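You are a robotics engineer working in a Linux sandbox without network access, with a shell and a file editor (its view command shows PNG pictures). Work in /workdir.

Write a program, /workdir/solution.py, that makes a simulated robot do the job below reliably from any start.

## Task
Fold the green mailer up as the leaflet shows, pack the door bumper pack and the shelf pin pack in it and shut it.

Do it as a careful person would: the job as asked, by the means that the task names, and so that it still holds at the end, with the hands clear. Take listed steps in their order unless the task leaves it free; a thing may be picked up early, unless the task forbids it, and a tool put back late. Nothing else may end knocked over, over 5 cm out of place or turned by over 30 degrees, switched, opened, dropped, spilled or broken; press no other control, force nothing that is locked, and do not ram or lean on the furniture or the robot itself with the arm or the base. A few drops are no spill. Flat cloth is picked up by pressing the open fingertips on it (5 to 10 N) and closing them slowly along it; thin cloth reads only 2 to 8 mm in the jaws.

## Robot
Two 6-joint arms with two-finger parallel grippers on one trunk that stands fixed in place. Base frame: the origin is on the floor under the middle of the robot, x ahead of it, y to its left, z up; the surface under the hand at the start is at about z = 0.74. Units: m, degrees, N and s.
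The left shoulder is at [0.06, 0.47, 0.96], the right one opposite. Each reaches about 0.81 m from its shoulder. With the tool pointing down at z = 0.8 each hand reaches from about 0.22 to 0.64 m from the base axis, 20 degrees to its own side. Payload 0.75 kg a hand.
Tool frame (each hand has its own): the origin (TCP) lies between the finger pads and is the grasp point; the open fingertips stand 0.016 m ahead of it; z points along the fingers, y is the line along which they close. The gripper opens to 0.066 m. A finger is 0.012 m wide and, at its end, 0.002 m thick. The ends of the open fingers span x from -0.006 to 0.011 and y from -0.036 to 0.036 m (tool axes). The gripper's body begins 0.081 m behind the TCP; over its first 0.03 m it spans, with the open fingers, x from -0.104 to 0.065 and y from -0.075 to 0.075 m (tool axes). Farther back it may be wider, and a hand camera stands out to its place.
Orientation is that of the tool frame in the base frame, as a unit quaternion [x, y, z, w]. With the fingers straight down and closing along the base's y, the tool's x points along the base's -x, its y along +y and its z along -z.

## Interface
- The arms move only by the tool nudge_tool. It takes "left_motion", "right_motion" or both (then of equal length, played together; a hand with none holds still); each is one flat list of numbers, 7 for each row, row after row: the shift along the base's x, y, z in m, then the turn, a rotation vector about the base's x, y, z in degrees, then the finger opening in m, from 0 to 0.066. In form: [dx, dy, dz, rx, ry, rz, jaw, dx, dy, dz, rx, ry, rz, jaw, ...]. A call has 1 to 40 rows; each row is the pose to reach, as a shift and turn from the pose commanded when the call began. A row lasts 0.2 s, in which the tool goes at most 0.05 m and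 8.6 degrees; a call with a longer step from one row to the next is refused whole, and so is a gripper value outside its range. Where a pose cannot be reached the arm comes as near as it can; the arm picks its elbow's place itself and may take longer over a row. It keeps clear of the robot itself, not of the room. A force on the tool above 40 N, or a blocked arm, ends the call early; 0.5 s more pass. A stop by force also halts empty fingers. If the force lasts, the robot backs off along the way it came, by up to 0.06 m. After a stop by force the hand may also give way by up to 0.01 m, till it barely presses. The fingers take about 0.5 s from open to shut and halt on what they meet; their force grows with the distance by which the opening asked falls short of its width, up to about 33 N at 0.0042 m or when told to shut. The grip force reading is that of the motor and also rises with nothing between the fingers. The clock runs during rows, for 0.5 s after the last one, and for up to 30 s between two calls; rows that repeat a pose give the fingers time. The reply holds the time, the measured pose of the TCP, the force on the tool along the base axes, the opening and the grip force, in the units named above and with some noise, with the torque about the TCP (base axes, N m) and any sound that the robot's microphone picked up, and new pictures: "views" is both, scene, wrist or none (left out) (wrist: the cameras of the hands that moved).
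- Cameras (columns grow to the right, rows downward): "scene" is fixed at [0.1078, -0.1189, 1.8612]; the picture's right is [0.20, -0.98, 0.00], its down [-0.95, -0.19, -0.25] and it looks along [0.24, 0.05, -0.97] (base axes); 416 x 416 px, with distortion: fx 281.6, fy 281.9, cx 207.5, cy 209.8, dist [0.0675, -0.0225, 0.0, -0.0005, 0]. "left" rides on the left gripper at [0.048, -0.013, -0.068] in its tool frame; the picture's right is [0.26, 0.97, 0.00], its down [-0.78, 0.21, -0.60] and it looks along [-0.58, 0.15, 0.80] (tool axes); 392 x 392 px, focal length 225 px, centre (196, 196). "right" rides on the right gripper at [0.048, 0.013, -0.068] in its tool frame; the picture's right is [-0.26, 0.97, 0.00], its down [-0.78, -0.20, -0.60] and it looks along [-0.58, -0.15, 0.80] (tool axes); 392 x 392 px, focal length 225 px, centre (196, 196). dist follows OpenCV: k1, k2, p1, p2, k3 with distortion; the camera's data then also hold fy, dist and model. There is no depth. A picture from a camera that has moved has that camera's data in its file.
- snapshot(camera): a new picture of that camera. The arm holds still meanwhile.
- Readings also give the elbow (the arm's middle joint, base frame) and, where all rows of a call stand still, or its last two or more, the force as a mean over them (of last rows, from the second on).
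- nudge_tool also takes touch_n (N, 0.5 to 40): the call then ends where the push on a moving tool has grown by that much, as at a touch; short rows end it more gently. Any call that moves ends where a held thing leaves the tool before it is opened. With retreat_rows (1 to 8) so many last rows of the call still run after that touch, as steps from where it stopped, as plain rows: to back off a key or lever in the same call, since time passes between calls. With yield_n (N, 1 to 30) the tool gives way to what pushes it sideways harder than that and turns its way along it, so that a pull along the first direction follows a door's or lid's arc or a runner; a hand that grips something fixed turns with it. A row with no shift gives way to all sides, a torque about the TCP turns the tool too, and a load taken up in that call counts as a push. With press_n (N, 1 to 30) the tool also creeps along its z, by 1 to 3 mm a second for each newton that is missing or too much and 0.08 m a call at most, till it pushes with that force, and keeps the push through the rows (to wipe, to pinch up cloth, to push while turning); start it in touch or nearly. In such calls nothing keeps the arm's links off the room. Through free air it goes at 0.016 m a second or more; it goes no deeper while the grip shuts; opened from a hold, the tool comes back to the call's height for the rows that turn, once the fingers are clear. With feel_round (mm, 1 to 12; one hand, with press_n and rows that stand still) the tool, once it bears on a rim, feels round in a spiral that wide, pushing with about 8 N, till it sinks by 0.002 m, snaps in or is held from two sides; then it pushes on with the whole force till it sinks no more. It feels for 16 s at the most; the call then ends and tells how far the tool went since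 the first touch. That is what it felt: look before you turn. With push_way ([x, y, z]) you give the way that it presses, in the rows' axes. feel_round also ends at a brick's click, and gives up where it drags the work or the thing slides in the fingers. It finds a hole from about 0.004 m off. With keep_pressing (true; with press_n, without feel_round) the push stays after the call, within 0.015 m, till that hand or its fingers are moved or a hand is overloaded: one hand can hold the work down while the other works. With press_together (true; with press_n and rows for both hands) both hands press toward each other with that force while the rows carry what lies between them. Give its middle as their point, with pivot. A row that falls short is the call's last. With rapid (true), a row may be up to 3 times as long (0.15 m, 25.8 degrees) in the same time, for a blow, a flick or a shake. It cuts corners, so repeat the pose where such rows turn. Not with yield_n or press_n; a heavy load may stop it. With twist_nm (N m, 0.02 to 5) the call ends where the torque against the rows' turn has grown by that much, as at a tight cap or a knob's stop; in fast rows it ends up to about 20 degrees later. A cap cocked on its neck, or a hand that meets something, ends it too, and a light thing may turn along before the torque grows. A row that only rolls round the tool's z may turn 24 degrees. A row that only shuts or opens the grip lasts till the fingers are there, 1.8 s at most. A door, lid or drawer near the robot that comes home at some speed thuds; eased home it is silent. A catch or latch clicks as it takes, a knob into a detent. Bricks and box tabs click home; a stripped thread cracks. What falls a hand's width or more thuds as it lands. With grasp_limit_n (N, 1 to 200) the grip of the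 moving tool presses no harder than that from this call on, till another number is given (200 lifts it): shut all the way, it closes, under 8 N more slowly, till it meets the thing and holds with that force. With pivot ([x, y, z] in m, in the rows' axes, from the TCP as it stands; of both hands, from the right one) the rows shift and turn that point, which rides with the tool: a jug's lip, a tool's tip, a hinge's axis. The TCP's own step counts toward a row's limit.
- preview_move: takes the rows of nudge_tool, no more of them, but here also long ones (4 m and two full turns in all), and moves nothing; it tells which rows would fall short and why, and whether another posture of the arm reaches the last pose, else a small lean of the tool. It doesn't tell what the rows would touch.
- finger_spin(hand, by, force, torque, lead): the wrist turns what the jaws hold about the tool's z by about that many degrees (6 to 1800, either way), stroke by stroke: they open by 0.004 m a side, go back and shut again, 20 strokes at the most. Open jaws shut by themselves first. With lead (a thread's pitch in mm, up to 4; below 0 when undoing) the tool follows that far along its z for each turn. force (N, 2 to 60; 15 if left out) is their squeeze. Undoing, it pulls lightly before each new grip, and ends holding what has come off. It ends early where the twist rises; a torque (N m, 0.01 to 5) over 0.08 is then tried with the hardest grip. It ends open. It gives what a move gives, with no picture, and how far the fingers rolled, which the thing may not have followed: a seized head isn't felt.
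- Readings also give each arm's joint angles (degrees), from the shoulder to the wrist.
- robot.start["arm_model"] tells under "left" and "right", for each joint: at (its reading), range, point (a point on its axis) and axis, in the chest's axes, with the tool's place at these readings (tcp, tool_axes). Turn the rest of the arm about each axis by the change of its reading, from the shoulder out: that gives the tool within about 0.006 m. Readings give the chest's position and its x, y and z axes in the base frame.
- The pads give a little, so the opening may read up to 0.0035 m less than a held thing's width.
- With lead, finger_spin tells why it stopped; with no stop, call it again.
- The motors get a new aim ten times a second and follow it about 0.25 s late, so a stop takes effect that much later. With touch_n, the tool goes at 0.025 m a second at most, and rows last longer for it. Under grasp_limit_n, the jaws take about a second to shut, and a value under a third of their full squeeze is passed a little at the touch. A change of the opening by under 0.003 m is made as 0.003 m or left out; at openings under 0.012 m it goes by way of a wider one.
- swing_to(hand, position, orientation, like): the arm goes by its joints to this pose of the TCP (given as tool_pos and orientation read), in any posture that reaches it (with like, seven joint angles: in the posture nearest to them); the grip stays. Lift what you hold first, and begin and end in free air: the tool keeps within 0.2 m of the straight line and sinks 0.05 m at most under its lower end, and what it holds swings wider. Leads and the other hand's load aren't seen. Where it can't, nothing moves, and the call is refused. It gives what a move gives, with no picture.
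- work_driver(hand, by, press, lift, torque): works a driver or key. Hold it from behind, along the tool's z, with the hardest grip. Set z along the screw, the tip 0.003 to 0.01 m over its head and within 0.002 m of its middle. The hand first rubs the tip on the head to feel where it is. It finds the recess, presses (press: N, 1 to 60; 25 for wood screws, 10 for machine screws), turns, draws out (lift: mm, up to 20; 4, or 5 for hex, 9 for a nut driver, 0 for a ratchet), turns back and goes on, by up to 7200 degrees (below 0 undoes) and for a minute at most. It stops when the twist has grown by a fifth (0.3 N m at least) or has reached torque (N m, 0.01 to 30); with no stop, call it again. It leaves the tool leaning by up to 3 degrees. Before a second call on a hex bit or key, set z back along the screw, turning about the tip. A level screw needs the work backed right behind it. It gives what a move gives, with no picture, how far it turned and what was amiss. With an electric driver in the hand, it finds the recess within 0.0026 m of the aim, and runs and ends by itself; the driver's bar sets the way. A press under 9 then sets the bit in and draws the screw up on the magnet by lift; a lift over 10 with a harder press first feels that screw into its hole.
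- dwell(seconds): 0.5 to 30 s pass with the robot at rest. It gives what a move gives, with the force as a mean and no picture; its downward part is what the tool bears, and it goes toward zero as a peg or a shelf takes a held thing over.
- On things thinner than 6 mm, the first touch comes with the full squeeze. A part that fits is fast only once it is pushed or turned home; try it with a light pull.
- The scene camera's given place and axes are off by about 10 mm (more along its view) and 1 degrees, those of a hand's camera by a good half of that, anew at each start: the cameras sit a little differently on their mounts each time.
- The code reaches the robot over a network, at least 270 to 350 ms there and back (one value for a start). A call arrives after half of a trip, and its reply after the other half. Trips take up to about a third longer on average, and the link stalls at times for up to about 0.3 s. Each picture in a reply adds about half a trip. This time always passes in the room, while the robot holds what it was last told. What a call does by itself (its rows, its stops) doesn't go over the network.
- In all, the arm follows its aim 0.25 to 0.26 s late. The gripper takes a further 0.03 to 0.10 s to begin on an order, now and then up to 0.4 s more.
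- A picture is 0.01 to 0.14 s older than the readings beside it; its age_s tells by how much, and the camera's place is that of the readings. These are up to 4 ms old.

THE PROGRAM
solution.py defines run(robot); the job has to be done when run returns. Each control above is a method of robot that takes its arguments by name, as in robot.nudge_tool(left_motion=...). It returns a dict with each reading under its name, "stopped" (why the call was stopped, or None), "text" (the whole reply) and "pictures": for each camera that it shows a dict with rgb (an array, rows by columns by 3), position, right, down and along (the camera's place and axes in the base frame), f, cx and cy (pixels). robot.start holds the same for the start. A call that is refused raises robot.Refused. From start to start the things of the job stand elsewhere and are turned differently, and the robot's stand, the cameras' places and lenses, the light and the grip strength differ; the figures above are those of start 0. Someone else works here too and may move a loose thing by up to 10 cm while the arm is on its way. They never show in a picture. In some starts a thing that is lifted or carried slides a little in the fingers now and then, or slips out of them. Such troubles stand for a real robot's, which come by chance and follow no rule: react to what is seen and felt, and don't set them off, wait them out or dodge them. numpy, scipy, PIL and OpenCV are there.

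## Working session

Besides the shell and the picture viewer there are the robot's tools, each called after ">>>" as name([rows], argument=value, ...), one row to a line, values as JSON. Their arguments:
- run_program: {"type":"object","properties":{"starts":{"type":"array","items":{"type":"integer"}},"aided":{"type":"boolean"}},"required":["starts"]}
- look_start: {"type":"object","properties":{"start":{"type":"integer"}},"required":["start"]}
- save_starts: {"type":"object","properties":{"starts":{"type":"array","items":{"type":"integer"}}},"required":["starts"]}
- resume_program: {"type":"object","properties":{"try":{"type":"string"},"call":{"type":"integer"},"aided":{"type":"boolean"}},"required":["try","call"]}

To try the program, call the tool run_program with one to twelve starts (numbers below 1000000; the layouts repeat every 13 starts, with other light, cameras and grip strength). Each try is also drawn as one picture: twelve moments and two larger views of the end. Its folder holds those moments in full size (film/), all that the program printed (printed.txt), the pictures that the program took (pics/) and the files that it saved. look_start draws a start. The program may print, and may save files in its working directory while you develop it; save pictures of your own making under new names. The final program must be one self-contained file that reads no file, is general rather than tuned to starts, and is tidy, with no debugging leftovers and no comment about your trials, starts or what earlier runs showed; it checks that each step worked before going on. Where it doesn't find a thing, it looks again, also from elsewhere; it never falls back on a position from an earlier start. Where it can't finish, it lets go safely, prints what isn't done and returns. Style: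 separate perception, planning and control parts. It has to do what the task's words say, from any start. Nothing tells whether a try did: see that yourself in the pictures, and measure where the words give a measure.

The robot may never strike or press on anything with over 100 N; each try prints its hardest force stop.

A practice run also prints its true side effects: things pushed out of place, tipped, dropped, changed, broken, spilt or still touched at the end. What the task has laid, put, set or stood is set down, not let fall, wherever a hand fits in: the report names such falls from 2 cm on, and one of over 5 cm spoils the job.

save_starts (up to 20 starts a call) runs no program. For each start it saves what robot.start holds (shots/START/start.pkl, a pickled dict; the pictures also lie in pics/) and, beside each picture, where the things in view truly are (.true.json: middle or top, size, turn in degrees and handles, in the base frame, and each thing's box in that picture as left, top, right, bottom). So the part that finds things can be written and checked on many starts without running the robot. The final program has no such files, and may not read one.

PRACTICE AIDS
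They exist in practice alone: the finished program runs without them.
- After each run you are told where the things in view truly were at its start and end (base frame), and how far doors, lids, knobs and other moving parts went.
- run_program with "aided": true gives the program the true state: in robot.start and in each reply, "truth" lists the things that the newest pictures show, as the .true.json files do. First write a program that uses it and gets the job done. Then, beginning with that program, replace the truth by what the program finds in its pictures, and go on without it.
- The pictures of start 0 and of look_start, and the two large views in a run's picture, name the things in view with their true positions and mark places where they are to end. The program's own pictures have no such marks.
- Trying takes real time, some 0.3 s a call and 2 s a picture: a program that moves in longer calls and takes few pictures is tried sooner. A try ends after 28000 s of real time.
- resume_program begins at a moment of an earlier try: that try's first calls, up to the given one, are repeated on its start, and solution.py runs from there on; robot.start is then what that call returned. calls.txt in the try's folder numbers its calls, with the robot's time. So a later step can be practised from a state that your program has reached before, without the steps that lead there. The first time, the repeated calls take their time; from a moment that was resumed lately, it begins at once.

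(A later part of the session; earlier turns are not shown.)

```bash
cd /workdir; cat src/f_ctl.py; sed -n 1,300p src/g_job.py | head -c 15000
```

```text
# ======================================================================= control

class Servo:
    """Aims one soft arm: learns its joints' friction, its sag and the offset of its command."""

    GIVE = np.radians([0.58, 0.225, 0.19, 0.68, 0.42, 3.0]) / 1000

    def __init__(self, hand, reply):
        self.hand, self.calibration = hand, Calibration(hand)
        self.model = np.r_[np.radians([0.17, 0.72, 0.43, 0.25, 0.2, 0.2]), np.ones(6), np.zeros(6)]
        self.doubt = np.diag(np.r_[np.radians([0.05, 0.15, 0.1, 0.08, 0.05, 0.05]), np.full(6, 0.2),
                                   np.zeros(6)] ** 2)
        self.jaw = OPEN
        self.read(reply)
        self.restart()

    def read(self, reply):
        self.q = read_joints(reply, self.hand)
        self.force = np.array(reply[self.hand + '_wrist_force'])
        self.opening = 1000 * reply[self.hand + '_opening']

    def restart(self):
        """Starts afresh from the readings: the arm hangs under its command, by a height known only roughly."""
        self.aim, self.way, self.push = self.q, np.zeros(6), np.zeros(3)
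        self.command = forward(self.hand, self.q - 0.75 * weight_sag(self.hand, self.q))
        self.model[12:] = self.doubt[12:] = self.doubt[:, 12:] = 0
        self.doubt[12:, 12:] = np.diag(np.r_[8, 8, 10, np.radians([1.5] * 3)] ** 2)

    def now(self):
        return self.calibration.tip(self.q)

    def aimed(self):
        return self.calibration.tip(self.aim)

    def miss(self):
        return self.now()[0] - self.aimed()[0]

    def _drift(self, q, way):
        """Linear map from the model to how far the joints come to rest off their command."""
        tcp, axes = forward(self.hand, q)
        slope = jacobian(self.hand, q, tcp)
        slope[3:] = axes.T @ slope[3:]
        return np.c_[-np.diag(way), np.diag(weight_sag(self.hand, q)), np.linalg.inv(slope)]

    def row(self, q, way, push):
        """The command that brings the joints to q, moving that way and pushing so."""
        tcp, axes = forward(self.hand, q)
        load = self.GIVE * (push @ jacobian(self.hand, q, tcp + TCP_TO_TIP * axes[:, 2])[:3])
        tcp, axes = forward(self.hand, q + load - self._drift(q, way)[:, :12] @ self.model[:12])
        return tcp - self.model[12:15], axes @ turn(-self.model[15:])

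    def rows(self, path):
        """Commands for a path of (joints, jaw, push). Each joint's friction is made up for, but not while the hand
        pushes on the spot: there the joints would creep on."""
        way, mark, last, rows = self.way, self.aim, self.aim, []
        for q, jaw, push in path:
            moves = np.abs(q - mark) > np.radians(0.04)
            way, mark = np.where(moves, np.sign(q - mark), way), np.where(moves, q, mark)
            if push.any() and np.abs(q - last).max() < 1e-5:
                way = np.zeros(6)
            rows.append((self.row(q, way, push), q, way, jaw, push))
            last = q
        return rows

    def learn(self, before):
        """Kalman update after a move through free air."""
        travel = np.abs(self.q - before)
        self.doubt[12:, 12:] += np.diag(np.r_[[1.0] * 3, np.radians([0.3] * 3)] ** 2) * min(travel.sum(), 1)
        slope = self._drift(self.q, self.way)
        noise = np.radians([0.11, 0.12, 0.15, 0.3, 0.15, 0.3]) + self.model[:6] * (travel < np.radians(0.08))
        gain = self.doubt @ slope.T @ np.linalg.inv(slope @ self.doubt @ slope.T + np.diag(noise ** 2))
        self.model = self.model + gain @ (self.q - self.aim)
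        self.doubt = self.doubt - gain @ slope @ self.doubt
        self.aim = self.q


class Hands:
    """Moves both hands along ways of goals."""

    def __init__(self, robot):
        self.robot, self.reply, self.clicks = robot, robot.start, 0
        self.servo = {hand: Servo(hand, robot.start) for hand in HANDS}

    def __getitem__(self, hand):
        return self.servo[hand]

    def path(self, hand, goals, step, by_joints):
        """Cuts a way into rows of (joints, jaw, push)."""
        servo = self.servo[hand]
        (tip, axes), q, jaw, push, path = servo.aimed(), servo.aim, servo.jaw, servo.push, []
        for goal in goals:
            end = tip if goal.tip is None else goal.tip
            end_axes = axes if goal.axes is None else goal.axes
            end_push = push if goal.push is None else np.asarray(goal.push, float)
            jaw = jaw if goal.jaw is None else goal.jaw
            end_q, spin = servo.calibration.joints_for(end, end_axes), turn_between(axes, end_axes)
            if end_q is None:
                raise Trouble('the %s hand cannot reach %s' % (hand, np.round(end)))
            swing = np.abs(end_q - q) @ [1, 1, 1, 0.5, 1, 0.5] if by_joints else np.linalg.norm(spin)
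            count = max(1, int(np.ceil(max(np.linalg.norm(end - tip) / step, np.degrees(swing) / 5,
                                           np.linalg.norm(end_push - push) / 4) - 1e-6)))
            for share in np.arange(1, count + 1) / count:
                between = q + share * (end_q - q) if by_joints else servo.calibration.joints_for(
                    tip + share * (end - tip), turn(share * spin) @ axes)
                if between is None:
                    raise Trouble('the %s hand cannot get to %s' % (hand, np.round(end)))
                path.append((between, jaw, push + share * (end_push - push)))
            tip, axes, q, push = end, end_axes, end_q, end_push
        return path

    def move(self, ways, step=5.0, free=False, by_joints=False, **options):
        """Plays the ways (hand: goals). Moves through free air end gently and are learnt from."""
        paths = {hand: self.path(hand, goals, step, by_joints) for hand, goals in ways.items()}
        before = {hand: self.servo[hand].q for hand in paths}
        for hand, path in paths.items():
            if free:
                start, (end, jaw, push) = path[-2][0] if len(path) > 1 else self.servo[hand].aim, path[-1]
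                path[-1:] = [(end + share * (start - end), jaw, push) for share in (0.45, 0.15, 0)]
        self._follow(paths, options)
        for hand in paths if free else ():
            self.servo[hand].learn(before[hand])
        return self.reply

    def reachable(self, hand, choices, above=0.0):
        """The first of the goals, or ways, that the hand reaches with some room to spare, also from so far above."""
        for choice in choices:
            postures = [self.servo[hand].calibration.joints_for(goal.tip + shift, goal.axes) for goal in np.ravel(choice)
                        for shift in (0, above * Z, 12 * unit((goal.tip - SHOULDER[hand]) * (1, 1, 0)))]
            if all(q is not None and shelf_gap(hand, q) > 22 for q in postures):
                return choice
        raise Trouble('the %s hand reaches none of its %d choices' % (hand, len(choices)))

    def travel(self, goals):
        """By the joints, through free air, to one goal for each hand."""
        self.move({hand: [goal] for hand, goal in goals.items()}, 30, free=True, by_joints=True)

    def withdraw(self, hands, way=60 * Z, **options):
        """Stops pushing and backs off."""
        self.move({hand: [Goal(push=0 * Z), Goal(self.servo[hand].aimed()[0] + way)] for hand in hands}, 20,
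                  free=True, **options)

    def approach(self, goals, above=100.0, gap=6.0):
        """Comes down to just over the goals."""
        self.travel({hand: goal.shifted(above * Z) for hand, goal in goals.items()})
        self.descend(goals, gap)

    def descend(self, goals, gap):
        for height, step in ((gap + 18, 25), (gap, 7)):
            self.move({hand: [goal.shifted(height * Z)] for hand, goal in goals.items()}, step, free=True)

    def press(self, goals, force, above=100.0):
        """Comes down on the goals and bears on them with that force."""
        self.approach(goals, above)
        self.move({hand: [goal, Goal(push=-force * Z)] for hand, goal in goals.items()}, 4)
        if max(abs(self.servo[hand].miss()[2]) for hand in goals) > 12:
            raise Trouble('a finger does not bear where it should')

    def back_off(self, hand, opening, grip):
        """After a mishap: stops pushing, sets the fingers, and leaves backward and upward as far as it reaches."""
        servo = self.servo[hand]
        tip, axes = servo.now()
        back = tip - axes[:, 2] * np.clip(TABLE + 200 - tip[2], 0, 70)
        for goal in (Goal(tip, axes, servo.jaw, 0 * Z), Goal(jaw=opening), Goal(back),
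                     *(Goal(np.r_[back[:2], height]) for height in TABLE + np.array([110, 150, 190]) if height > back[2])):
            with suppress(Trouble):
                self.move({hand: [goal, Goal(), Goal()]}, 15, free=goal.jaw is None, grasp_limit_n=grip)

    def insist(self, hand, times=2):
        """Where the card resists more or less than was reckoned, moves the aim on by what the hand falls short."""
        servo = self.servo[hand]
        goal = servo.aimed()[0]
        for _ in range(times):
            self.move({hand: [Goal(servo.aimed()[0] + 0.8 * (goal - servo.now()[0]))] + [Goal()] * 5})

    def dwell(self, seconds):
        self.reply = self.robot.dwell(seconds=seconds)
        for servo in self.servo.values():
            servo.read(self.reply)

    def view(self, hand):
        return View(self.robot.snapshot(camera=hand)['pictures'][hand], hand, self.servo[hand].q)

    def scene(self):
        return View(self.robot.snapshot(camera='scene')['pictures']['scene'])

    def calibrations(self):
        return {hand: servo.calibration for hand, servo in self.servo.items()}

    def _follow(self, paths, options, tries=3):
        """Plays the paths. A stop for which no moving hand's force is to blame slackens both hands: they take up
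        their loads again and go on."""
        holds = {hand: (servo.aim, servo.jaw, servo.push) for hand, servo in self.servo.items()
                 if hand not in paths and servo.push.any()}
        rows = {hand: self.servo[hand].rows(path) for hand, path in paths.items()}
        length = max(map(len, rows.values()))
        for first in range(0, length, 40):
            last = min(first + 40, length)
            why = self._play({hand: [part[min(i, len(part) - 1)] for i in range(first, last)]
                              for hand, part in rows.items()}, options if last == length else {})
            if why:
                break
        else:
            return
        stop = re.search(r'row (\d+) \((\w+) hand\)', why)
        if not (tries and stop and ('left the tool' in why or stop[2] in holds)):
            raise Trouble('a move was cut short: %s' % why)
        if holds:
            self._follow({hand: self._ramp(hand, row, (0.2, 0.4, 0.6, 0.8, 0.9)) for hand, row in holds.items()}, {}, 0)
        rests = {hand: path[min(max(first + int(stop[1]) - 2, 0), len(path) - 1):] for hand, path in paths.items()}
        self._follow({hand: self._ramp(hand, rest[0], (0.35, 0.7)) + rest for hand, rest in rests.items()}, options, tries - 1)

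    def _ramp(self, hand, row, shares):
        """Rows that lead a slack hand toward that row."""
        start, (q, jaw, push) = self.servo[hand].aim, row
        return [(start + min(2 * share, 1) * (q - start), jaw, share * push) for share in shares]

    def _play(self, rows, options):
        """One call of the robot. Gives the reason if it ended early."""
        motions = {}
        for hand, part in rows.items():
            tcp, axes = self.servo[hand].command
            motions[hand + '_motion'] = [float(value) for (end, end_axes), _, _, jaw, _ in part for value in np.r_[
                (end - tcp) / 1000, np.degrees(turn_between(axes, end_axes)), jaw / 1000]]
        try:
            self.reply = self.robot.nudge_tool(**motions, **options)
        except self.robot.Refused as refusal:
            raise Trouble('a move was refused: %s' % refusal)
        for hand, part in rows.items():
            servo = self.servo[hand]
            servo.command, servo.aim, servo.way, servo.jaw, servo.push = part[-1]
        self.clicks += self.reply.get('heard', '').count('click')
        why = self.reply['stopped'] or 'out of reach' * ('out of reach' in self.reply['text'])
        for hand, servo in self.servo.items():
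            servo.read(self.reply)
            if self.reply['stopped'] or why and hand in rows:
                servo.restart()
        return why
# ======================================================================= the job

class Job:
    """Goes through the leaflet's steps; each is done, looked at, and done again where it has not worked."""

    def __init__(self, robot):
        self.hands, self.mailer, self.packs = Hands(robot), None, dict.fromkeys(HANDS)
        self.unhidden, self.bent, self.clicks = dict.fromkeys(HANDS, 1), {}, dict.fromkeys(HANDS, 0)
        self.views, self.laden, self.set_down, self.lid_home = [], None, set(), False

    def steps(self):
        return [('find the mailer', self.survey), ('clear the packs away', self.park_packs),
                ('bring the blank within reach', self.place_blank), ('fold the front wall', self.front_wall),
                ('fold the back wall', self.back_wall), ('fold the ears in', self.ears),
                ('fold the outer side walls', self.outer_walls), ('lock the right side wall', lambda: self.side('right')),
                ('lock the left side wall', lambda: self.side('left')), ('fold the tuck flap', self.tuck),
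                ('fold the wings', self.wings), ('put the packs in', self.pack), ('shut the lid', self.shut)]

    def achieve(self, done, act, *parts, tries=4):
        """Acts and looks, at those parts above all, until it is done."""
        for _ in range(tries):
            if done():
                return
            try:
                act()
            except Trouble as trouble:
                print('Backing off, as', trouble)
                self.let_go()
            self.look(*parts)
        if not done():
            raise Trouble('it did not work in %d tries' % tries)

    def let_go(self):
        """Frees both hands; a pack is set down first."""
        hands = self.hands
        for hand in sorted(HANDS, key=lambda hand: hands[hand].push[2] < -15):
            laden = hand == self.laden
            hands.back_off(hand, 0 if laden or hands[hand].opening < 1 else OPEN, PACK_GRIP if laden else FULL_GRIP)
        if self.laden:
            self.set_aside(self.laden)

    # ------------------------------------------------------------------- looking

    def view(self, hand):
        view = self.hands.view(hand)
        view.clear *= self.unhidden[hand]
        return view

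    def views_from(self, goals):
        self.hands.travel(goals)
        return [self.view(hand) for hand in goals]

    def survey(self):
        """Looks at the flat blank from many sides, which also tells how arms and cameras truly stand."""
        hands = self.hands
        for height in (990, 1030, 960):
            views = self.views_from({hand: Goal(np.array([340, 40, height]) + 240 * outward(hand), DOWN, OPEN) for hand in HANDS})
            for poses in zip(*(SURVEY[hand] for hand in HANDS)):
                views += self.views_from({hand: Goal(*hands[hand].calibration.tip(np.radians(q))) for hand, q in zip(HANDS, poses)})
            self.unhidden = {hand: beside_fingers([view for view in views if view.hand == hand]) for hand in HANDS}
            for view in views:
                view.clear *= self.unhidden[view.hand]
            rough = find_blank(views, hands.calibrations())
            if rough is None:
                continue
            calibrations, self.mailer, scatter = calibrate(views[2:], rough)
            if (scatter > 8).sum() <= 2:
                for hand in HANDS:
                    hands[hand].calibration = calibrations[hand]
                    self.packs[hand] = find_pack(PACK_OF[hand], views, calibrations)
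                return self.look()
        raise Trouble('the flat blank is not to be made out')

    def look(self, *parts):
        """Both hands go up and see how the mailer lies; those parts may stand in any way."""
        calibrations, choices = self.hands.calibrations(), [shapes(part) for part in parts]
        shade = 0.05 * self.mailer.fixed('front') + 0.05 * (self.mailer['lid'] > 60)
        for distance, tolerated in ((360, 0.2), (385, 0.2), (420, 0.28), (360, 0.35)):
            views = self.views_from({hand: self.hands.reachable(hand, overviews(self.mailer, hand, distance)) for hand in HANDS})
            seen = track(views, calibrations, self.mailer, choices)
            if seen[1] > 0.2 + shade:
                seen = min(seen, track(views, calibrations, search(views, calibrations, self.mailer), choices), key=lambda fit: fit[1])
            if seen[1] < tolerated + shade:
                shift, self.mailer, self.views = self.mailer.away(seen[0].place), seen[0], views
                if shift < 50:
                    return
            elif distance == 385:
                choices += [shapes(part) for part in ('back', 'front') if part not in parts and not self.mailer.fixed(part)]
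        raise Trouble('the mailer is not to be made out')

    def glance(self, hand, flap):
        """A look at a flap on the table, with that hand's camera from where it is."""
        choices = [[{hand + ' outer': angle} for angle in (0, 4, 8, 12)]] * flap.endswith('inner')
        choices += [[{flap: angle} for angle in (0, 10, 20, 30)]]
        mailer, misfit = track([self.view(hand)], self.hands.calibrations(), self.mailer, choices, 3)
        if misfit > 0.4 or self.mailer.away(mailer.place) > 15:
            raise Trouble('the mailer is not where it was')
        self.mailer = mailer

    def seek_pack(self, hand):
        """Looks closely at the hand's pack: at its last place, wherever a camera glimpses it, or all over the table."""
        hands, name = self.hands, PACK_OF[hand]
        last = self.packs[hand].foot if self.packs[hand] else glimpse(name, [hands.scene()])
        for spot, distance in [(last, CLOSE)] * (last is not None) + [(spot, FAR) for spot in search_spots(hand)]:
            for _ in range(4):
                away, near_box = self.mailer.away(spot), self.mailer.holds(spot, 110)
                poses = close_ups(hand, spot, FAR if away < 200 else distance)
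                views = [view for first in (3, 0)[not near_box:] for view in self.views_from({hand: hands.reachable(hand, poses[first:])})]
                pack = (near_box and find_fallen(name, views + self.views, hands.calibrations(), self.mailer)
                        or find_pack(name, views, hands.calibrations(), TABLE + CARD * (away < 90)))
                if pack and distance == CLOSE and np.linalg.norm(pack.foot - spot) < 45:
                    self.packs[hand] = pack
                    return pack
                spot, distance = pack.foot if pack else glimpse(name, views + [hands.scene()]), CLOSE
                if spot is None:
                    break
        raise Trouble('the %s is not to be seen' % name)

    # ------------------------------------------------------------------- the packs

    def slide(self, hand, pack):
        """A pack that is slid in the box would take the box along, so the other hand holds that."""
        hands, holders = self.hands, [OTHER[hand]] * bool(pack.flat and self.mailer.holds(pack.foot))
        start, press, end = hands.reachable(hand, pack_slides(self.mailer, pack, hand), 100)
        for holder in holders:
            hands.press({holder: side_press(self.mailer, holder)}, 15, 70)
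        hands.approach({hand: start})
        hands.move({hand: [start, press]}, 3)
        hands.move({hand: [end]}, 7)
        hands.withdraw([hand] + holders, 100 * Z)
        self.packs[hand] = Pack(pack.name, *end.tip[:2], pack.yaw)

    def pick_up(self, hand):
        """Takes the hand's pack by its long sides and lifts it a little. One that the fingers cannot get at is slid
        instead. Gives whether the hand has it."""
        hands, pack, grasp = self.hands, self.seek_pack(hand), None
        if graspable(self.mailer, pack, hand):
            with suppress(Trouble):
                grasp = hands.reachable(hand, pack_grasps(self.mailer, pack, hand), 70)
        if grasp is None:
            self.slide(hand, pack)
            return False
        now = find_pack(pack.name, self.views_from({hand: grasp.shifted(70 * Z)}), hands.calibrations(), pack.foot[2])
        if now is None or np.linalg.norm(now.foot - pack.foot) > 12 or abs(wrap(now.yaw - pack.yaw, 180)) > 15:
            raise Trouble('the %s is no longer where it was' % pack.name)
        hands.descend({hand: grasp}, 18)
        hands.move({hand: [grasp]}, 6, free=True)
        hands.move({hand: [Goal(jaw=0)] + [Goal()] * 5}, grasp_limit_n=PACK_GRIP)
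        self.laden = hand
        self.check_hold(hand)
        hands.move({hand: [Goal(grasp.tip + 16 * Z)]}, 8)
        if by_box(self.mailer, pack):
            hands.travel({hand: Goal(np.r_[PARKING[hand], grasp.tip[2] + 16])})
        return True

    def check_hold(self, hand):
        if abs(self.hands[hand].opening + 1 - Pack.SIZES[PACK_OF[hand]][1]) > 5:
            self.laden = None
            raise Trouble('the %s is not between the fingers' % PACK_OF[hand])

    def put_down(self, hand, goal, play):
        """Lowers the pack to the goal, opens by `play` and goes up."""
        hands = self.hands
        self.check_hold(hand)
        hands.move({hand: [goal.shifted(8 * Z)]}, 15, free=True)
        self.check_hold(hand)
        hands.move({hand: [goal, Goal(), Goal(jaw=min(hands[hand].opening + play, OPEN)), Goal(), Goal()]}, 3)
        self.laden = None
        hands.withdraw([hand], 115 * Z, grasp_limit_n=FULL_GRIP)

    def set_aside(self, hand):
        """Takes the pack to its place at the side of the table."""
        hands, goal = self.hands, Goal(np.r_[PARKING[hand], TABLE + GRASP_HEIGHT], leaning(X, GRASP_LEAN, -X))
        hands.travel({hand: goal.shifted((hands[hand].aimed()[0] - goal.tip) * Z)})
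        self.put_down(hand, goal, 20)
        self.packs[hand] = Pack(PACK_OF[hand], *PARKING[hand], 0)

    def park_packs(self):
        """Makes room for the blank's side flaps and for the hands."""
        for hand in HANDS:
            def clear():
                pack = self.packs[hand] or self.seek_pack(hand)
                return ((pack.corners()[:, :2] - PARKING[hand]) @ outward(hand)[:2]).min() > -65

            def park():
                if self.pick_up(hand):
                    self.set_aside(hand)
            self.achieve(clear, park, tries=8)

    def pack(self):
        """A pack that falls into the box is taken up again and set down; failing that, it must do as it lies."""
        for hand in HANDS:
            try:
                self.achieve(lambda: self.lies_in_box(hand) and hand in self.set_down, lambda: self.put_in(hand), tries=9)
            except Trouble:
                if not self.lies_in_box(hand):
                    raise
                print('The %s is in the box, but it fell in.' % PACK_OF[hand])

    def lies_in_box(self, hand):
        pack = find_fallen(PACK_OF[hand], self.views, self.hands.calibrations(), self.mailer)
        if pack and self.mailer.holds(pack.foot, 110):
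            self.packs[hand] = pack
        return pack is not None and in_box(self.mailer, pack, hand)

    def put_in(self, hand):
        self.bring_to(PACKING_PLACE, 25)
        if self.pick_up(hand):
            route = pack_route(self.mailer, self.packs[hand], hand)
            self.set_down.discard(hand)
            self.hands.travel({hand: route[0]})
            self.check_hold(hand)
            self.hands.move({hand: route}, 20, free=True)
            self.put_down(hand, pack_place(self.mailer, hand), 9)
            self.set_down.add(hand)

    # ------------------------------------------------------------------- moving the mailer

    def bring_to(self, place, slack):
        """Sees to it that the mailer lies within `slack` of that place."""
        move = self.drag if self.mailer['front'] < 60 else self.carry
        self.achieve(lambda: self.mailer.off(place) < slack, lambda: move(place), tries=6)

    def drag(self, place):
        """Slides the flat blank under two fingertips."""
        hands, route = self.hands, drag_route(self.mailer, place)
        ways = {hand: hands.reachable(hand, drag_ways(route, hand), 100) for hand in HANDS}
        hands.press({hand: way[0] for hand, way in ways.items()}, DRAG_FORCE)
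        self.mailer = self.mailer.placed(*place)
        hands.move(ways, 12)
        hands.move({hand: [way[-1].shifted(-0.7 * hands[hand].miss() * (1, 1, 0))] for hand, way in ways.items()})
        hands.withdraw(HANDS, 100 * Z)

    def carry(self, place):
        """Takes the mailer by its front wall, which is lifted a little."""
        hands, mailer = self.hands, self.mailer
        hand = 'left' if mailer.y + place[1] > -20 else 'right'
        hands.approach({hand: wall_pinch(mailer, hand, 30)}, 80, 0)
        hands.move({hand: [Goal(jaw=0)] + [Goal()] * 3})
        self.check_pinch(hand)
        offset = (hands[hand].now()[0] - wall_pinch(mailer, hand).tip) * (0, 0, 1)
        self.mailer = mailer.placed(*place)
        hands.move({hand: [wall_pinch(mailer, hand).shifted(offset + 5 * Z), wall_pinch(self.mailer, hand).shifted(offset + 5 * Z)]}, 12, free=True)
        hands.move({hand: [wall_pinch(self.mailer, hand).shifted(offset + Z), Goal(), Goal(jaw=24), Goal(), Goal()]})
        hands.withdraw([hand], 90 * Z)

    def place_blank(self):
        self.bring_to(WALL_PLACE, 14)

    # ------------------------------------------------------------------- folding

    def hold(self, hand, pose, above=100.0):
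        self.hands.press({hand: holding(self.mailer, *pose)}, HOLD_FORCE, above)

    def check_pinch(self, hand):
        if not 0.8 < self.hands[hand].opening < 6:
            raise Trouble('the card is not between the fingers')

    def top(self, name):
        return overfold(name, self.bent.get(name), self.mailer[name])

    def scoop(self, hand, holder, *flap):
        """With the other hand holding the card in line, raises a flap's edge off the table."""
        hands = self.hands
        self.hold(OTHER[hand], holder)
        hands.approach({hand: Scoop(self.mailer, *flap).start()}, 90, 20)
        for _ in range(6):
            self.glance(hand, flap[0])
            scoop = Scoop(self.mailer, *flap)
            if scoop.gap > 7:
                return scoop
            hands.move({hand: [scoop.start().shifted(5 * Z)]}, 7, free=True)
            hands.move({hand: [scoop.start(), Goal(push=-3 * Z), Goal()]}, 2)
            hands.move({hand: scoop.engage(), OTHER[hand]: [Goal(push=6 * scoop.flap.out - HOLD_FORCE * Z)]}, 1.5)
            hands.move({hand: scoop.lift()}, 14)
            hands.move({OTHER[hand]: [Goal(push=-HOLD_FORCE * Z)]})
        raise Trouble('the %s does not come off the table' % flap[0])

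    def front_wall(self):
        self.achieve(lambda: self.mailer['front'] > 80, self.raise_front, 'front', 'left front ear', 'right front ear')

    def raise_front(self):
        hands, top, angle = self.hands, self.top('front'), self.mailer['front']
        self.bring_to(WALL_PLACE, 16)
        flap = ('front', 30, self.mailer.right)
        if angle < 35:
            scoop = 
```

```bash
cd /workdir; n=$(grep -n "def raise_front" src/g_job.py | cut -d: -f1); sed -n "$n,\$p" src/g_job.py; cat src/h_run.py; cat dev/final.py
```

```text
    def raise_front(self):
        hands, top, angle = self.hands, self.top('front'), self.mailer['front']
        self.bring_to(WALL_PLACE, 16)
        flap = ('front', 30, self.mailer.right)
        if angle < 35:
            scoop = self.scoop('right', FRONT_HOLD, *flap)
            way = scoop.under(SCOOP_LEAN) + scoop.overfolding(10, top)
        else:
            self.hold('left', FRONT_HOLD)
            scoop = Scoop(self.mailer, *flap)
            way = scoop.overfolding(angle - 15, top)
            hands.approach({'right': Goal(way[0].tip, way[0].axes, way[0].jaw)}, 90)
        hands.move({'right': way}, 7)
        hands.insist('right')
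        hands.dwell(5)
        self.bent['front'] = top
        self.note('held', 'right')
        back = scoop.overfolding(70, top)
        hands.move({'right': [Goal(back[-4].tip), Goal(back[0].tip, push=0 * Z), Goal(back[0].tip + 12 * scoop.flap.out)]}, 10)
        hands.withdraw(HANDS, 80 * Z)
        self.mailer = self.mailer.folded({'front': 88, 'left front ear': -26, 'right front ear': -26})

    def back_wall(self):
        self.achieve(lambda: self.mailer['back'] > 73 and self.mailer['lid'] < -20, self.raise_back,
                     'back', 'left back ear', 'right back ear')

    def take_wing(self, top):
        """Gets the left wing between the fingers and the other hand on the base. Gives the stages of the way up."""
        hands = self.hands
        if self.mailer['back'] < 7:
            scoop = self.scoop('left', LID_HOLD, 'left wing', 198, -self.mailer.back)
            stages = crank_stages(0, top)
            hands.move({'left': scoop.under(40) + [scoop.bending(scoop.flap.bent(8), 20, 14, 45)] + wing_entry(self.mailer, 'left', stages[0])}, 6)
            hands.withdraw(['right'], 30 * Z)
            self.hold('right', CRANK_HOLD, 75)
        else:
            self.hold('right', CRANK_HOLD)
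            stages = crank_stages(self.mailer['back'], top)
            stages[0][1] = self.mailer['lid']
            way = under_wing(self.mailer, 'left', stages[0])
            hands.approach({'left': way[0]}, 90, 0)
            hands.move({'left': way + wing_entry(self.mailer, 'left', stages[0])}, 6)
        self.check_pinch('left')
        return stages

    def raise_back(self):
        """The lid, held by its wing, cranks the back wall up and over while it stays leaning back itself."""
        hands, top = self.hands, self.top('back')
        self.bring_to(LID_PLACE, 10)
        stages, mailer = self.take_wing(top), self.mailer
        hands.move({'left': [crank(mailer, 'left', *stage) for stage in stages[1:] if stage[0] <= 120]}, 8)
        self.check_pinch('left')
        hands.withdraw(['right'], mailer.way(30, -20, 110))
        self.hold('right', FLAP_HOLD)
        hands.move({'left': [crank(mailer, 'left', *stage) for stage in stages if stage[0] > 120]}, 8)
        hands.dwell(3)
        hands.insist('left', 1)
        hands.dwell(4)
        self.check_pinch('left')
        self.bent['back'] = top
        self.note('held', 'left', HANDS)
        rest = (88, -38, 0, 20)
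        hands.move({'left': [wing_pinch(mailer, 'left', *stage, push=share * hands['left'].push) for *stage, share in
                             between([(*stages[-1], 1), (125, -51, 0, 24, 0.6), (*rest, 0)], 7)]}, 10)
        hands.move({'left': [Goal(jaw=40), Goal(), Goal(), wing_pinch(mailer, 'left', *rest, depth=85)]}, 15)
        hands.withdraw(HANDS, 80 * Z)
        self.mailer = mailer.folded({'back': 86, 'lid': -37, 'left wing': 5, 'left back ear': -25, 'right back ear': -25})

    def ears(self):
        for hand in HANDS:
            names = ['%s %s ear' % (hand, wall) for wall in ('back', 'front')]
            left_open = lambda: [name for name in names if self.mailer[name] < 85.5 and self.top(name) > self.bent.get(name, 0) + 2
                                 or self.mailer[name] < 78]
            self.achieve(lambda: not left_open(), lambda: self.push_ears(hand, left_open()), *names)

    def push_ears(self, hand, names):
        hands = self.hands
        self.bring_to(BOX_PLACE, 9)
        self.hold(OTHER[hand], ASIDE[OTHER[hand]])
        for name in names:
            wall, top = name.split()[1], self.top(name)
            way = ear_way(self.mailer, hand, wall, top)
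            hands.approach({hand: way[0]}, 90)
            hands.move({hand: way}, 9)
            hands.dwell(6)
            self.bent[name] = top
            hands.move({hand: [ear_push(self.mailer, hand, wall, *row) for row in between([(top, 1), (88, 0), (60, 0)], 4)]}, 15)
            hands.withdraw([hand], self.mailer.way(SIDE[hand] * 20, 0, 70))
            self.mailer = self.mailer.folded({name: 90})
        hands.withdraw([OTHER[hand]], 90 * Z)

    def outer_walls(self):
        for hand in HANDS:
            self.achieve(lambda: self.mailer[hand + ' outer'] > 30, lambda: self.raise_side(hand), hand + ' side')

    def raise_side(self, hand):
        hands = self.hands
        self.bring_to(BOX_PLACE, 15)
        scoop = self.scoop(hand, LOCK_HOLD[OTHER[hand]], hand + ' inner', 8, -self.mailer.back)
        way = [scoop.bending(side_folded(self.mailer, hand, outer, over).frame(hand + ' inner'), over / 2, depth, lean)
               for outer, over, depth, lean in between(SIDE_RISE, 5)]
        hands.move({hand: scoop.under(36) + way}, 9)
        hands.dwell(3)
        hands.move({hand: [Goal(way[-4].tip), Goal(way[11].tip, push=0 * Z), Goal(way[10].tip + 25 * scoop.flap.out)]}, 15)
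        hands.withdraw(HANDS, 100 * Z)
        self.mailer = side_folded(self.mailer, hand, 46, 16)

    def side(self, hand):
        """The inner wall's tabs click into the base; without a click, a wall that stays down after all tries must do."""
        def go_on():
            before = self.hands.clicks
            (self.press_side if self.mailer.locked(hand) else self.lock_side)(hand)
            self.clicks[hand] += self.hands.clicks - before
        try:
            self.achieve(lambda: self.mailer.locked(hand) and self.clicks[hand] >= 2, go_on, hand + ' side', tries=5)
        except Trouble:
            if not self.mailer.locked(hand):
                raise
            print('The %s inner wall is down, but only %d of its 2 tabs clicked.' % (hand, self.clicks[hand]))

    def press_ear(self, hand, wall):
        """Bears on an ear's top edge, so that its wall stands upright."""
        self.hands.approach({hand: ear_press(self.mailer, hand, wall, 0, 0)}, 80, 5)
        self.hands.move({hand: [ear_press(self.mailer, hand, wall, *row) for row in between([(0, 0), (0, 3), (1, EAR_FORCE)], 6)]}, 4)

    def ease(self, hand):
        """A wall that is pressed all the way in stands under the end of the side wall's top; it gets a little play."""
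        servo = self.hands[hand]
        self.hands.move({hand: [Goal(np.r_[servo.aimed()[0][:2], servo.now()[0][2] + 2], push=0 * Z)] + [Goal()] * 3})
        self.note('ease', hand, HANDS)
        self.hands.insist(hand, 1)

    def straighten(self, hand):
        """Front and back wall sag outward, and their ears then stand too high for the side wall to go over them."""
        ears = [(side, wall) for wall in ('front', 'back') for side in HANDS
                if self.mailer['%s %s ear' % (side, wall)] > 96 and self.mailer.over(side) < 55
                or side != hand and self.mailer[wall] < (88 if wall == 'front' else 82)]
        for side, wall in ears:
            name = '%s %s ear' % (side, wall)
            self.press_ear(side, wall)
            self.hands.dwell(6)
            self.hands.withdraw([side], 110 * Z)
            self.mailer = self.mailer.folded({wall: 90, name: min(self.mailer[name], 91)})
        if ears:
            self.look()

    def lock_side(self, hand):
        hands, holder = self.hands, OTHER[hand]
        self.bring_to(BOX_PLACE, 15)
        if not self.mailer.locked(holder):
            self.straighten(hand)
        mailer, (up, down) = self.mailer, side_ways(self.mailer, hand)
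        self.clicks[hand], clicks = 0, hands.clicks + 2
        self.hold(holder, LOCK_HOLD[holder])
        hands.approach({hand: Goal(up[0].tip, up[0].axes, up[0].jaw)}, 70, 8)
        hands.move({hand: up}, 8)
        self.note('up', hand, HANDS)
        hands.withdraw([holder], 90 * Z)
        if not mailer.locked(holder):
            self.mailer = mailer.folded({'back': max(mailer['back'] - 2, 80)})
        self.press_ear(holder, 'back')
        self.note('ear', holder, HANDS)
        self.ease(holder)
        self.note('eased', holder, HANDS)
        hands.move({hand: down}, 8)
        self.note('mid', holder, HANDS)
        hands.move({holder: [ear_press(self.mailer, holder, 'back', 1, EAR_FORCE)] + [Goal()] * 12})
        self.note('over', hand, HANDS)
        self.squeeze(hand, down[-1])
        self.seat(hand, clicks)
        hands.move({hand: [Goal(axes=wall_grip(mailer, hand, 0).axes, push=0 * Z)]
                    + [Goal(jaw=jaw) for jaw in (14, 20, 30, 30, 30, 30)]}, grasp_limit_n=FULL_GRIP)
        self.mailer = mailer.folded({hand + ' outer': 90, hand + ' top': 81, hand + ' inner': 99, 'front': 90.5, 'back': 89})
        if hands.clicks < clicks:
            self.mailer = side_folded(mailer, hand, 52, 105)
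            hands.move({hand: sum(side_ways(self.mailer, hand), [])[::-1]}, 12)
        hands.withdraw([hand], 100 * Z)
        hands.withdraw([holder], 90 * Z)

    def squeeze(self, hand, start):
        """Shuts the fingers on the doubled side wall, till its tabs stand over their slots."""
        hands = self.hands
        for lean in (7, 10, 13):
            hands.move({hand: side_squeeze(self.mailer, hand, start, hands[hand].now()[0][2] + 1, lean)}, 8)
            self.note('shut', hand, HANDS)
            if 6 < hands[hand].opening < 11:
                return
            hands.move({hand: [start, Goal(), Goal()]}, 8)
        raise Trouble('the %s inner wall does not lie against the outer one' % hand)

    def seat(self, hand, clicks):
        """Bears down and rocks the wall: leaning in, the inner finger drags the tabs into their slots; leaning out, with
        a looser grip, the outer one slips after it."""
        hands = self.hands
        hands.move({hand: [Goal(push=-SEAT_FORCE * Z)] + [Goal()] * 3})
        for lean, grip in ((-5, SEAT_GRIP), (5, FULL_GRIP)) * 7:
            aim, height = hands[hand].aimed()[0], hands[hand].now()[0][2]
            if hands.clicks >= clicks or height < TABLE + 5.5:
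                return
            spot = np.r_[aim[:2], max(height, aim[2] - 1.2)]
            hands.move({hand: [Goal(spot, wall_grip(self.mailer, hand, share * lean).axes) for share in np.linspace(-0.8, 1, 8)]
                        + [Goal()] * 4}, grasp_limit_n=grip)
            self.note('rock %d' % lean, hand)

    def press_side(self, hand):
        """For a side wall that stays down with its tabs only in the mouths of their slots."""
        self.hands.press({hand: top_press(self.mailer, hand)}, HOLD_FORCE, 80)
        self.hands.dwell(3)
        self.note('top', hand)
        self.hands.withdraw([hand], 100 * Z)

    def tuck(self):
        self.achieve(lambda: self.mailer['tuck'] > 60, self.bend_tuck, 'lid')

    def bend_tuck(self):
        self.bring_to(BOX_PLACE, 15)
        self.hold('right', LOCK_HOLD['right'])
        lid, top = self.mailer['lid'], self.top('tuck')
        self.lead_tuck([(lid, top)], (lid, 0.59 * top), 44)
        self.bent['tuck'] = top

    def lead_tuck(self, stages, rest, jaw):
        """Takes the tuck flap from the side, leads lid and flap through those angles, and lets go where they will rest."""
        hands, mailer = self.hands, self.mailer
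        start = mailer['lid'], mailer['tuck']
        hands.approach({'left': tuck_pinch(mailer, *start, -20, jaw)}, 70, 0)
        hands.move({'left': [tuck_pinch(mailer, *start), Goal(jaw=0)] + [Goal()] * 4}, 10)
        self.check_pinch('left')
        hands.move({'left': [tuck_pinch(mailer, *row) for row in between([start, *stages], 26)]}, 8)
        hands.dwell(6)
        self.note('held', 'left', HANDS)
        hands.move({'left': [tuck_pinch(mailer, *row) for row in between([stages[-1], rest], 3)]
                    + [Goal(jaw=24), Goal(), Goal(), tuck_pinch(mailer, *rest, -75)]}, 15)
        hands.withdraw(HANDS, 90 * Z)
        self.mailer = mailer.folded({'lid': rest[0], 'tuck': rest[1]})

    def wings(self):
        names = {hand: hand + ' wing' for hand in HANDS}
        open_wings = lambda: [hand for hand, name in names.items() if self.mailer[name] < (84 if self.bent.get(name, 0) < 170 else 72)]
        self.achieve(lambda: not open_wings(), lambda: self.bend_wing(open_wings()[0]), *names.values(), tries=7)

    def bend_wing(self, hand):
        hands, name = self.hands, hand + ' wing'
        self.bring_to(BOX_PLACE, 15)
        self.hold(OTHER[hand], WING_HOLD[OTHER[hand]])
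        mailer, top = self.mailer, self.top(name)
        way, way_back = wing_ways(mailer, hand, top)
        hands.approach({hand: way[0].shifted(35 * SIDE[hand] * mailer.right)}, 80, 0)
        hands.move({hand: way}, 8)
        if top > 168:
            hands.move({hand: [Goal(way[-1].tip - 4 * mailer.frame('lid').normal, jaw=0, push=0 * Z)] + [Goal()] * 7}, 8, grasp_limit_n=CARD_GRIP)
        hands.dwell(6)
        self.bent[name] = top
        self.note('held', hand)
        hands.move({hand: way_back}, 10, grasp_limit_n=FULL_GRIP)
        hands.withdraw([hand], 75 * SIDE[hand] * mailer.right)
        hands.withdraw(HANDS, 90 * Z)
        self.mailer = mailer.folded({name: 88})

    def shut(self):
        def is_shut():
            if self.mailer['lid'] > 85:
                self.hands.dwell(10)
                self.look('lid')
            return self.mailer['lid'] > 85 and self.lid_home

        def go_on():
            lid = self.mailer['lid']
            (self.close_lid if lid < 5 else self.reopen if lid < 68 else self.press_lid)()
        self.achieve(is_shut, go_on, 'lid', tries=7)

    def close_lid(self):
        """The hand tips the lid forward, pinches the tuck flap in behind the front wall and presses the lid home."""
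        hands = self.hands
        self.bring_to(PACKING_PLACE, 20)
        mailer = self.mailer
        start, upright = (mailer['lid'] - 3, mailer['tuck'], 12), (10, mailer['tuck'], 3)
        hands.press({'right': wall_press(mailer)}, 10)
        first = corner_grip(mailer, *start, 20)
        hands.approach({'left': first.shifted(-70 * mailer.right)}, 50, 0)
        hands.move({'left': [first] + [corner_grip(mailer, *row) for row in between([start, upright], 8)] + [Goal(push=-6 * Z)]}, 8)
        hands.withdraw(['right'], mailer.way(190, -15, 120))
        self.note('lid', 'left', ['right'])
        hands.move({'left': tucking_way(mailer)}, 12, grasp_limit_n=CARD_GRIP)
        self.note('lid', 'left', ['right'])
        hands.move({'left': [corner_grip(mailer, *row) for row in between([(70, 128, 0), (72, 112, 25)], 8)]}, 8, grasp_limit_n=FULL_GRIP)
        self.press_home(74)

    def press_lid(self):
        """For a lid whose tuck flap is in the box, but not all the way."""
        lid = min(self.mailer['lid'], 84)
        self.hands.approach({'left': lid_press(self.mailer, lid)}, 70)
        self.press_home(lid)

    def press_home(self, lid):
        """Presses the lid down; the finger's height tells whether it is home, which pictures from above do not."""
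        hands = self.hands
        hands.move({'left': [lid_press(self.mailer, angle) for angle in np.r_[lid:92:2, 92.5]] + [Goal(push=-12 * Z)]}, 8)
        hands.insist('left')
        hands.dwell(5)
        self.lid_home = hands['left'].now()[0][2] < lid_press(self.mailer, 89).tip[2]
        self.note('lid %.1f' % (hands['left'].now()[0][2] - lid_press(self.mailer, 91).tip[2]), 'left', ['right'])
        hands.withdraw(['left'], 90 * Z)
        self.mailer = self.mailer.folded({'lid': 90, 'tuck': 90})

    def reopen(self):
        """A lid that has sprung half open is bent back, since the pinch on its crease needs it to push against the hand."""
        self.hands.press({'right': side_press(self.mailer, 'right')}, 15, 70)
        self.lead_tuck([(-48, 90)], (-26, 68), 30)



def run(robot):
    job = Job(robot)
    steps = job.steps()
    for number, (_, step) in enumerate(steps):
        try:
            step()
        except (Trouble, robot.Refused, np.linalg.LinAlgError) as trouble:
            with suppress(Trouble):
                job.let_go()
            print('Stopped, as %s. Not done: %s.' % (trouble, '; '.join(name for name, _ in steps[number:])))
            return
    print('The mailer is folded, packed and shut.')
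# final.py: solution.py from src/, without the notes
import glob,re,ast
parts=[re.sub(r'(?m)^ *self\.note\(.*\n','',open(f).read()).strip('\n') for f in sorted(glob.glob('/workdir/src/[a-h]_*.py'))]
s='\n\n\n'.join(parts)+'\n'; open('/workdir/solution.py','w').write(s); t=ast.parse(s)
names=[n.name for n in ast.walk(t) if isinstance(n,(ast.FunctionDef,ast.ClassDef))]+[x.id for n in t.body if isinstance(n,ast.Assign) for x in ast.walk(n.targets[0]) if isinstance(x,ast.Name)]
print(len(s.splitlines()),'lines; unused:',[n for n in names if len(re.findall(r'\b%s\b'%n,s))<2 and not n.startswith('__')],'| longest',max(map(len,s.splitlines())),'| over 125:',sum(len(l)>125 for l in s.splitlines()))
```

```bash
cd /workdir; ls runs | tail -8; python3 dev/o.py 079 2>&1 | grep -n "" | head -0; cat dev/o.py | head -40; grep -n -i "ear \|ease\|mid\|over\|rock\|seat\|click" runs/079_start51/printed.txt | tail -60 | cut -c1-260
```

```text
077_start128
078_start120
079_start120
079_start51
079_start63
079_start64
079_start66
079_start70
# o.py RUN [from step] [to step] [w=width] [n=max lines]: compact out.txt
import sys,glob,re
a=[x for x in sys.argv[1:] if '=' not in x]; o=dict(x.split('=') for x in sys.argv[1:] if '=' in x)
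lo,hi=int(a[1]) if len(a)>1 else 0,int(a[2]) if len(a)>2 else 99
for r in sorted(glob.glob('/workdir/runs/%s*'%a[0])):
    print('#',r.split('/')[-1]); step=0; seen={}; out=[]; prev={}
    for l in open(r+'/out.txt'):
        l=' '.join(l.split())
        if l.startswith('cal'): continue
        m=re.match(r'== step (\d+) .* call (\d+)',l)
        if m: step=int(m[1]); l='== %s c%s'%(m[1],m[2])
        l=re.sub(r' [lr][ti][+-]\d+| [lr][oti]=90\.0','',l).replace('(array(','').replace('])',']').replace('.,',',').replace('. ',' ').replace('.]',']')
        if l.startswith('sound'): l='sound %s %s'%(l.split()[1],l.split('heard:')[-1])
        if '@' in l and 'full' not in o:
            kind='S' if re.match(r'\d+ S\d',l) else 'T'; p=prev.setdefault(kind,{})
            def f(m):
                k,v=m[1],float(m[2]); same=k in p and abs(p[k]-v)<(1.5 if kind=='T' else 2.5) and step>=lo
                if not same and lo<=step: p[k]=v
                return '' if same else m[0]
            l=re.sub(r' (\w+)=(-?[\d.]+)',f,l)
        if not lo<=step<=hi and 'Trouble' not in l and 'Error' not in l: continue
        k=re.sub(r'^\d+ ','',l); seen[k]=seen.get(k,0)+1
        if seen[k]>2 or (seen[k]>1 and 'PACK' in k): continue
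        if 'g' in o and not re.search(o['g'],l): continue
        out.append(l[:int(o.get('w',190))])
    n=int(o.get('n',70)); print('\n'.join(out if len(out)<=n else out[:n-3]+['...']+out[-2:]))
```

```bash
cd /workdir; python3 dev/o.py 079_start51 6 7 n=60 w=230; python3 dev/o.py 079_start120 7 7 n=40 w=230
```

```text
# 079_start51
== 6 c216
225 S1 @363 80 -90.7 front=84 back=71.8 lid=-32 lfe=90 lbe=88 lw=10 rfe=94 rbe=89 | mf0.01 e-0.8 0.6 -0.2
231 S1 @364 81 -91.3 | mf0.01 e0.3 1.6 -0.5
237 S1 @362 81 -91.1 lo=2 | mf0.01 e-1.5 0.8 -0.4
243 S1 @361 80 -91.1 | mf0.01 e-2.1 0.6 -0.3
252 S2 @364 80 -90.7 lo=49 lt=2 li=2 | mf0.02 e0.1 0.3 -0.1
260 S1 @364 79 -90.5 | mf0.01 e-0.1 -0.4 0.0
266 S1 @353 82 -90.5 ro=11 | mf0.01 e-11.5 2.8 0.1 ro+11
274 S2 @364 80 -90.6 ro=46 rt=10 ri=11 | mf0.02 e-0.2 0.5 -0.1
== 7 c274
289 S2 @365 80 -90.5 front=92 back=81.5 | mf0.02 e0.0 0.2 -0.1
299 up @364 79 -90.6 front=92 back=81.6 lfe=89 lbe=88 lo=49 rfe=94 rbe=91 ro=90.5 rt=44 ri=45 | miss [ 2.8 1.9 -1 ] F [ 4 -2.5 3.7] op 61.6
306 ear @364 80 -90.5 lw=6 | miss [-0 2.1 1.5] F [3.1 4 3.3] op 0.0
309 ease @364 80 -90.3 | miss [-0.2 -0.2 0.1] F [-0.8 1.1 -1 ] op 0.0
312 eased @364 80 -90.3 | miss [0.7 0.8 1.6] F [-0.6 0.7 -1.9] op 0.0
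315 mid @364 81 -90.3 rbe=89 ro=88.5 rt=69.1 ri=85.9 | miss [1.4 1.6 3.5] F [-0.1 0.3 -1.9] op 0.0
318 over @364 82 -90.3 lbe=80 lo=46 ri=87.9 | miss [-0.2 1.5 2 ] F [ 3.6 -1.5 2.1] op 29.4
321 shut @362 82 -90.3 back=83.3 lw=8 rfe=90 ro=90.3 rt=61.6 ri=118.1 | miss [-1 -0.5 -0.8] F [-6.7 4 -3.2] op 8.1
324 rock -5 @361 81 -90.5 lo=42 rt=66.9 ri=113.1 | miss [-0.1 -2.2 -6.6] F [-8.3 4.7 22.4] op 9.0
326 rock 5 @361 81 -90.5 rt=69.5 ri=110.5 | miss [ 0.8 -3.2 -10.4] F [-4.9 2.9 20.7] op 9.0
328 rock -5 @360 80 -90.5 lbe=78 lo=40 | miss [ 1.4 -3.8 -10.3] F [-7 3.3 22.7] op 8.7
330 rock 5 @360 80 -90.5 rt=73.3 ri=106.8 | miss [ 2.3 -4.1 -12.1] F [-4.6 2.1 21.7] op 9.0
332 rock -5 @359 79 -90.5 lo=38 | miss [ 2.2 -4.3 -11.6] F [-7.3 3.8 19.1] op 8.7
340 S2 @363 82 -89.8 lbe=78 lo=37 | mf0.02 e0.5 0.5 0.1 lw+5
sound 344  click, click
346 top @362 81 -89.7 back=87.1 lid=-32 lbe=82 rt=81.9 ri=97.5 | miss [ 0.6 -0.4 -2 ] F [ 1 0.1 20.3] op 0.0
350 S2 @363 82 -89.8 back=86.9 lbe=82 | mf0.02 e0.4 0.5 0.1 lw+4
== end call 350 t 1017
# 079_start120
== 7 c236
251 S2 @364 81 -90.7 front=91 back=85.0 lid=-37 lfe=88 lbe=89 lo=46 lt=7 li=8 lw=12 rfe=92 rbe=88 ro=47 rt=9 ri=10 | mf0.02 e-1.5 0.7 0.1
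261 up @366 80 -90.8 front=91 back=85.3 lid=-38 lfe=88 lbe=89 lo=46 rfe=92 rbe=91 ro=90.4 rt=48 ri=42 | miss [ 3.7 0.8 -1.2] F [ 3.5 -1.8 2.9] op 61.6
268 ear @366 81 -90.8 back=92.1 li=14 lw=9 | miss [-1.6 1.2 1.3] F [2.1 3.6 3 ] op 0.0
271 ease @366 81 -90.8 ri=40 | miss [-0.4 0.7 1.1] F [ 0.1 0.9 -2 ] op 0.0
274 eased @366 81 -90.8 | miss [-1.4 -0.1 -0.1] F [-0.4 -0.3 0.3] op 0.0
277 mid @366 81 -90.6 rfe=90 rt=97.8 ri=57 | miss [-1 -0.9 -0.6] F [-0.1 -0 1.5] op 0.0
280 over @366 81 -90.6 | miss [-0.3 0.7 2.3] F [ 3.4 -2.1 3.1] op 30.9
283 shut @366 82 -90.8 lbe=91 rt=67.4 ri=112.6 | miss [-1 0.5 0.6] F [-6.9 3 -2.2] op 8.3
sound 285  click, click
286 rock -5 @364 78 -91.3 lbe=88 rt=79.9 ri=100.4 | miss [ 3.7 -4 -12.7] F [-4.4 2.1 18.7] op 9.1
292 S2 @364 77 -90.6 back=91.0 rt=81.0 ri=99.0 | mf0.02 e-1.1 0.8 0.1
== end call 292 t 899
```

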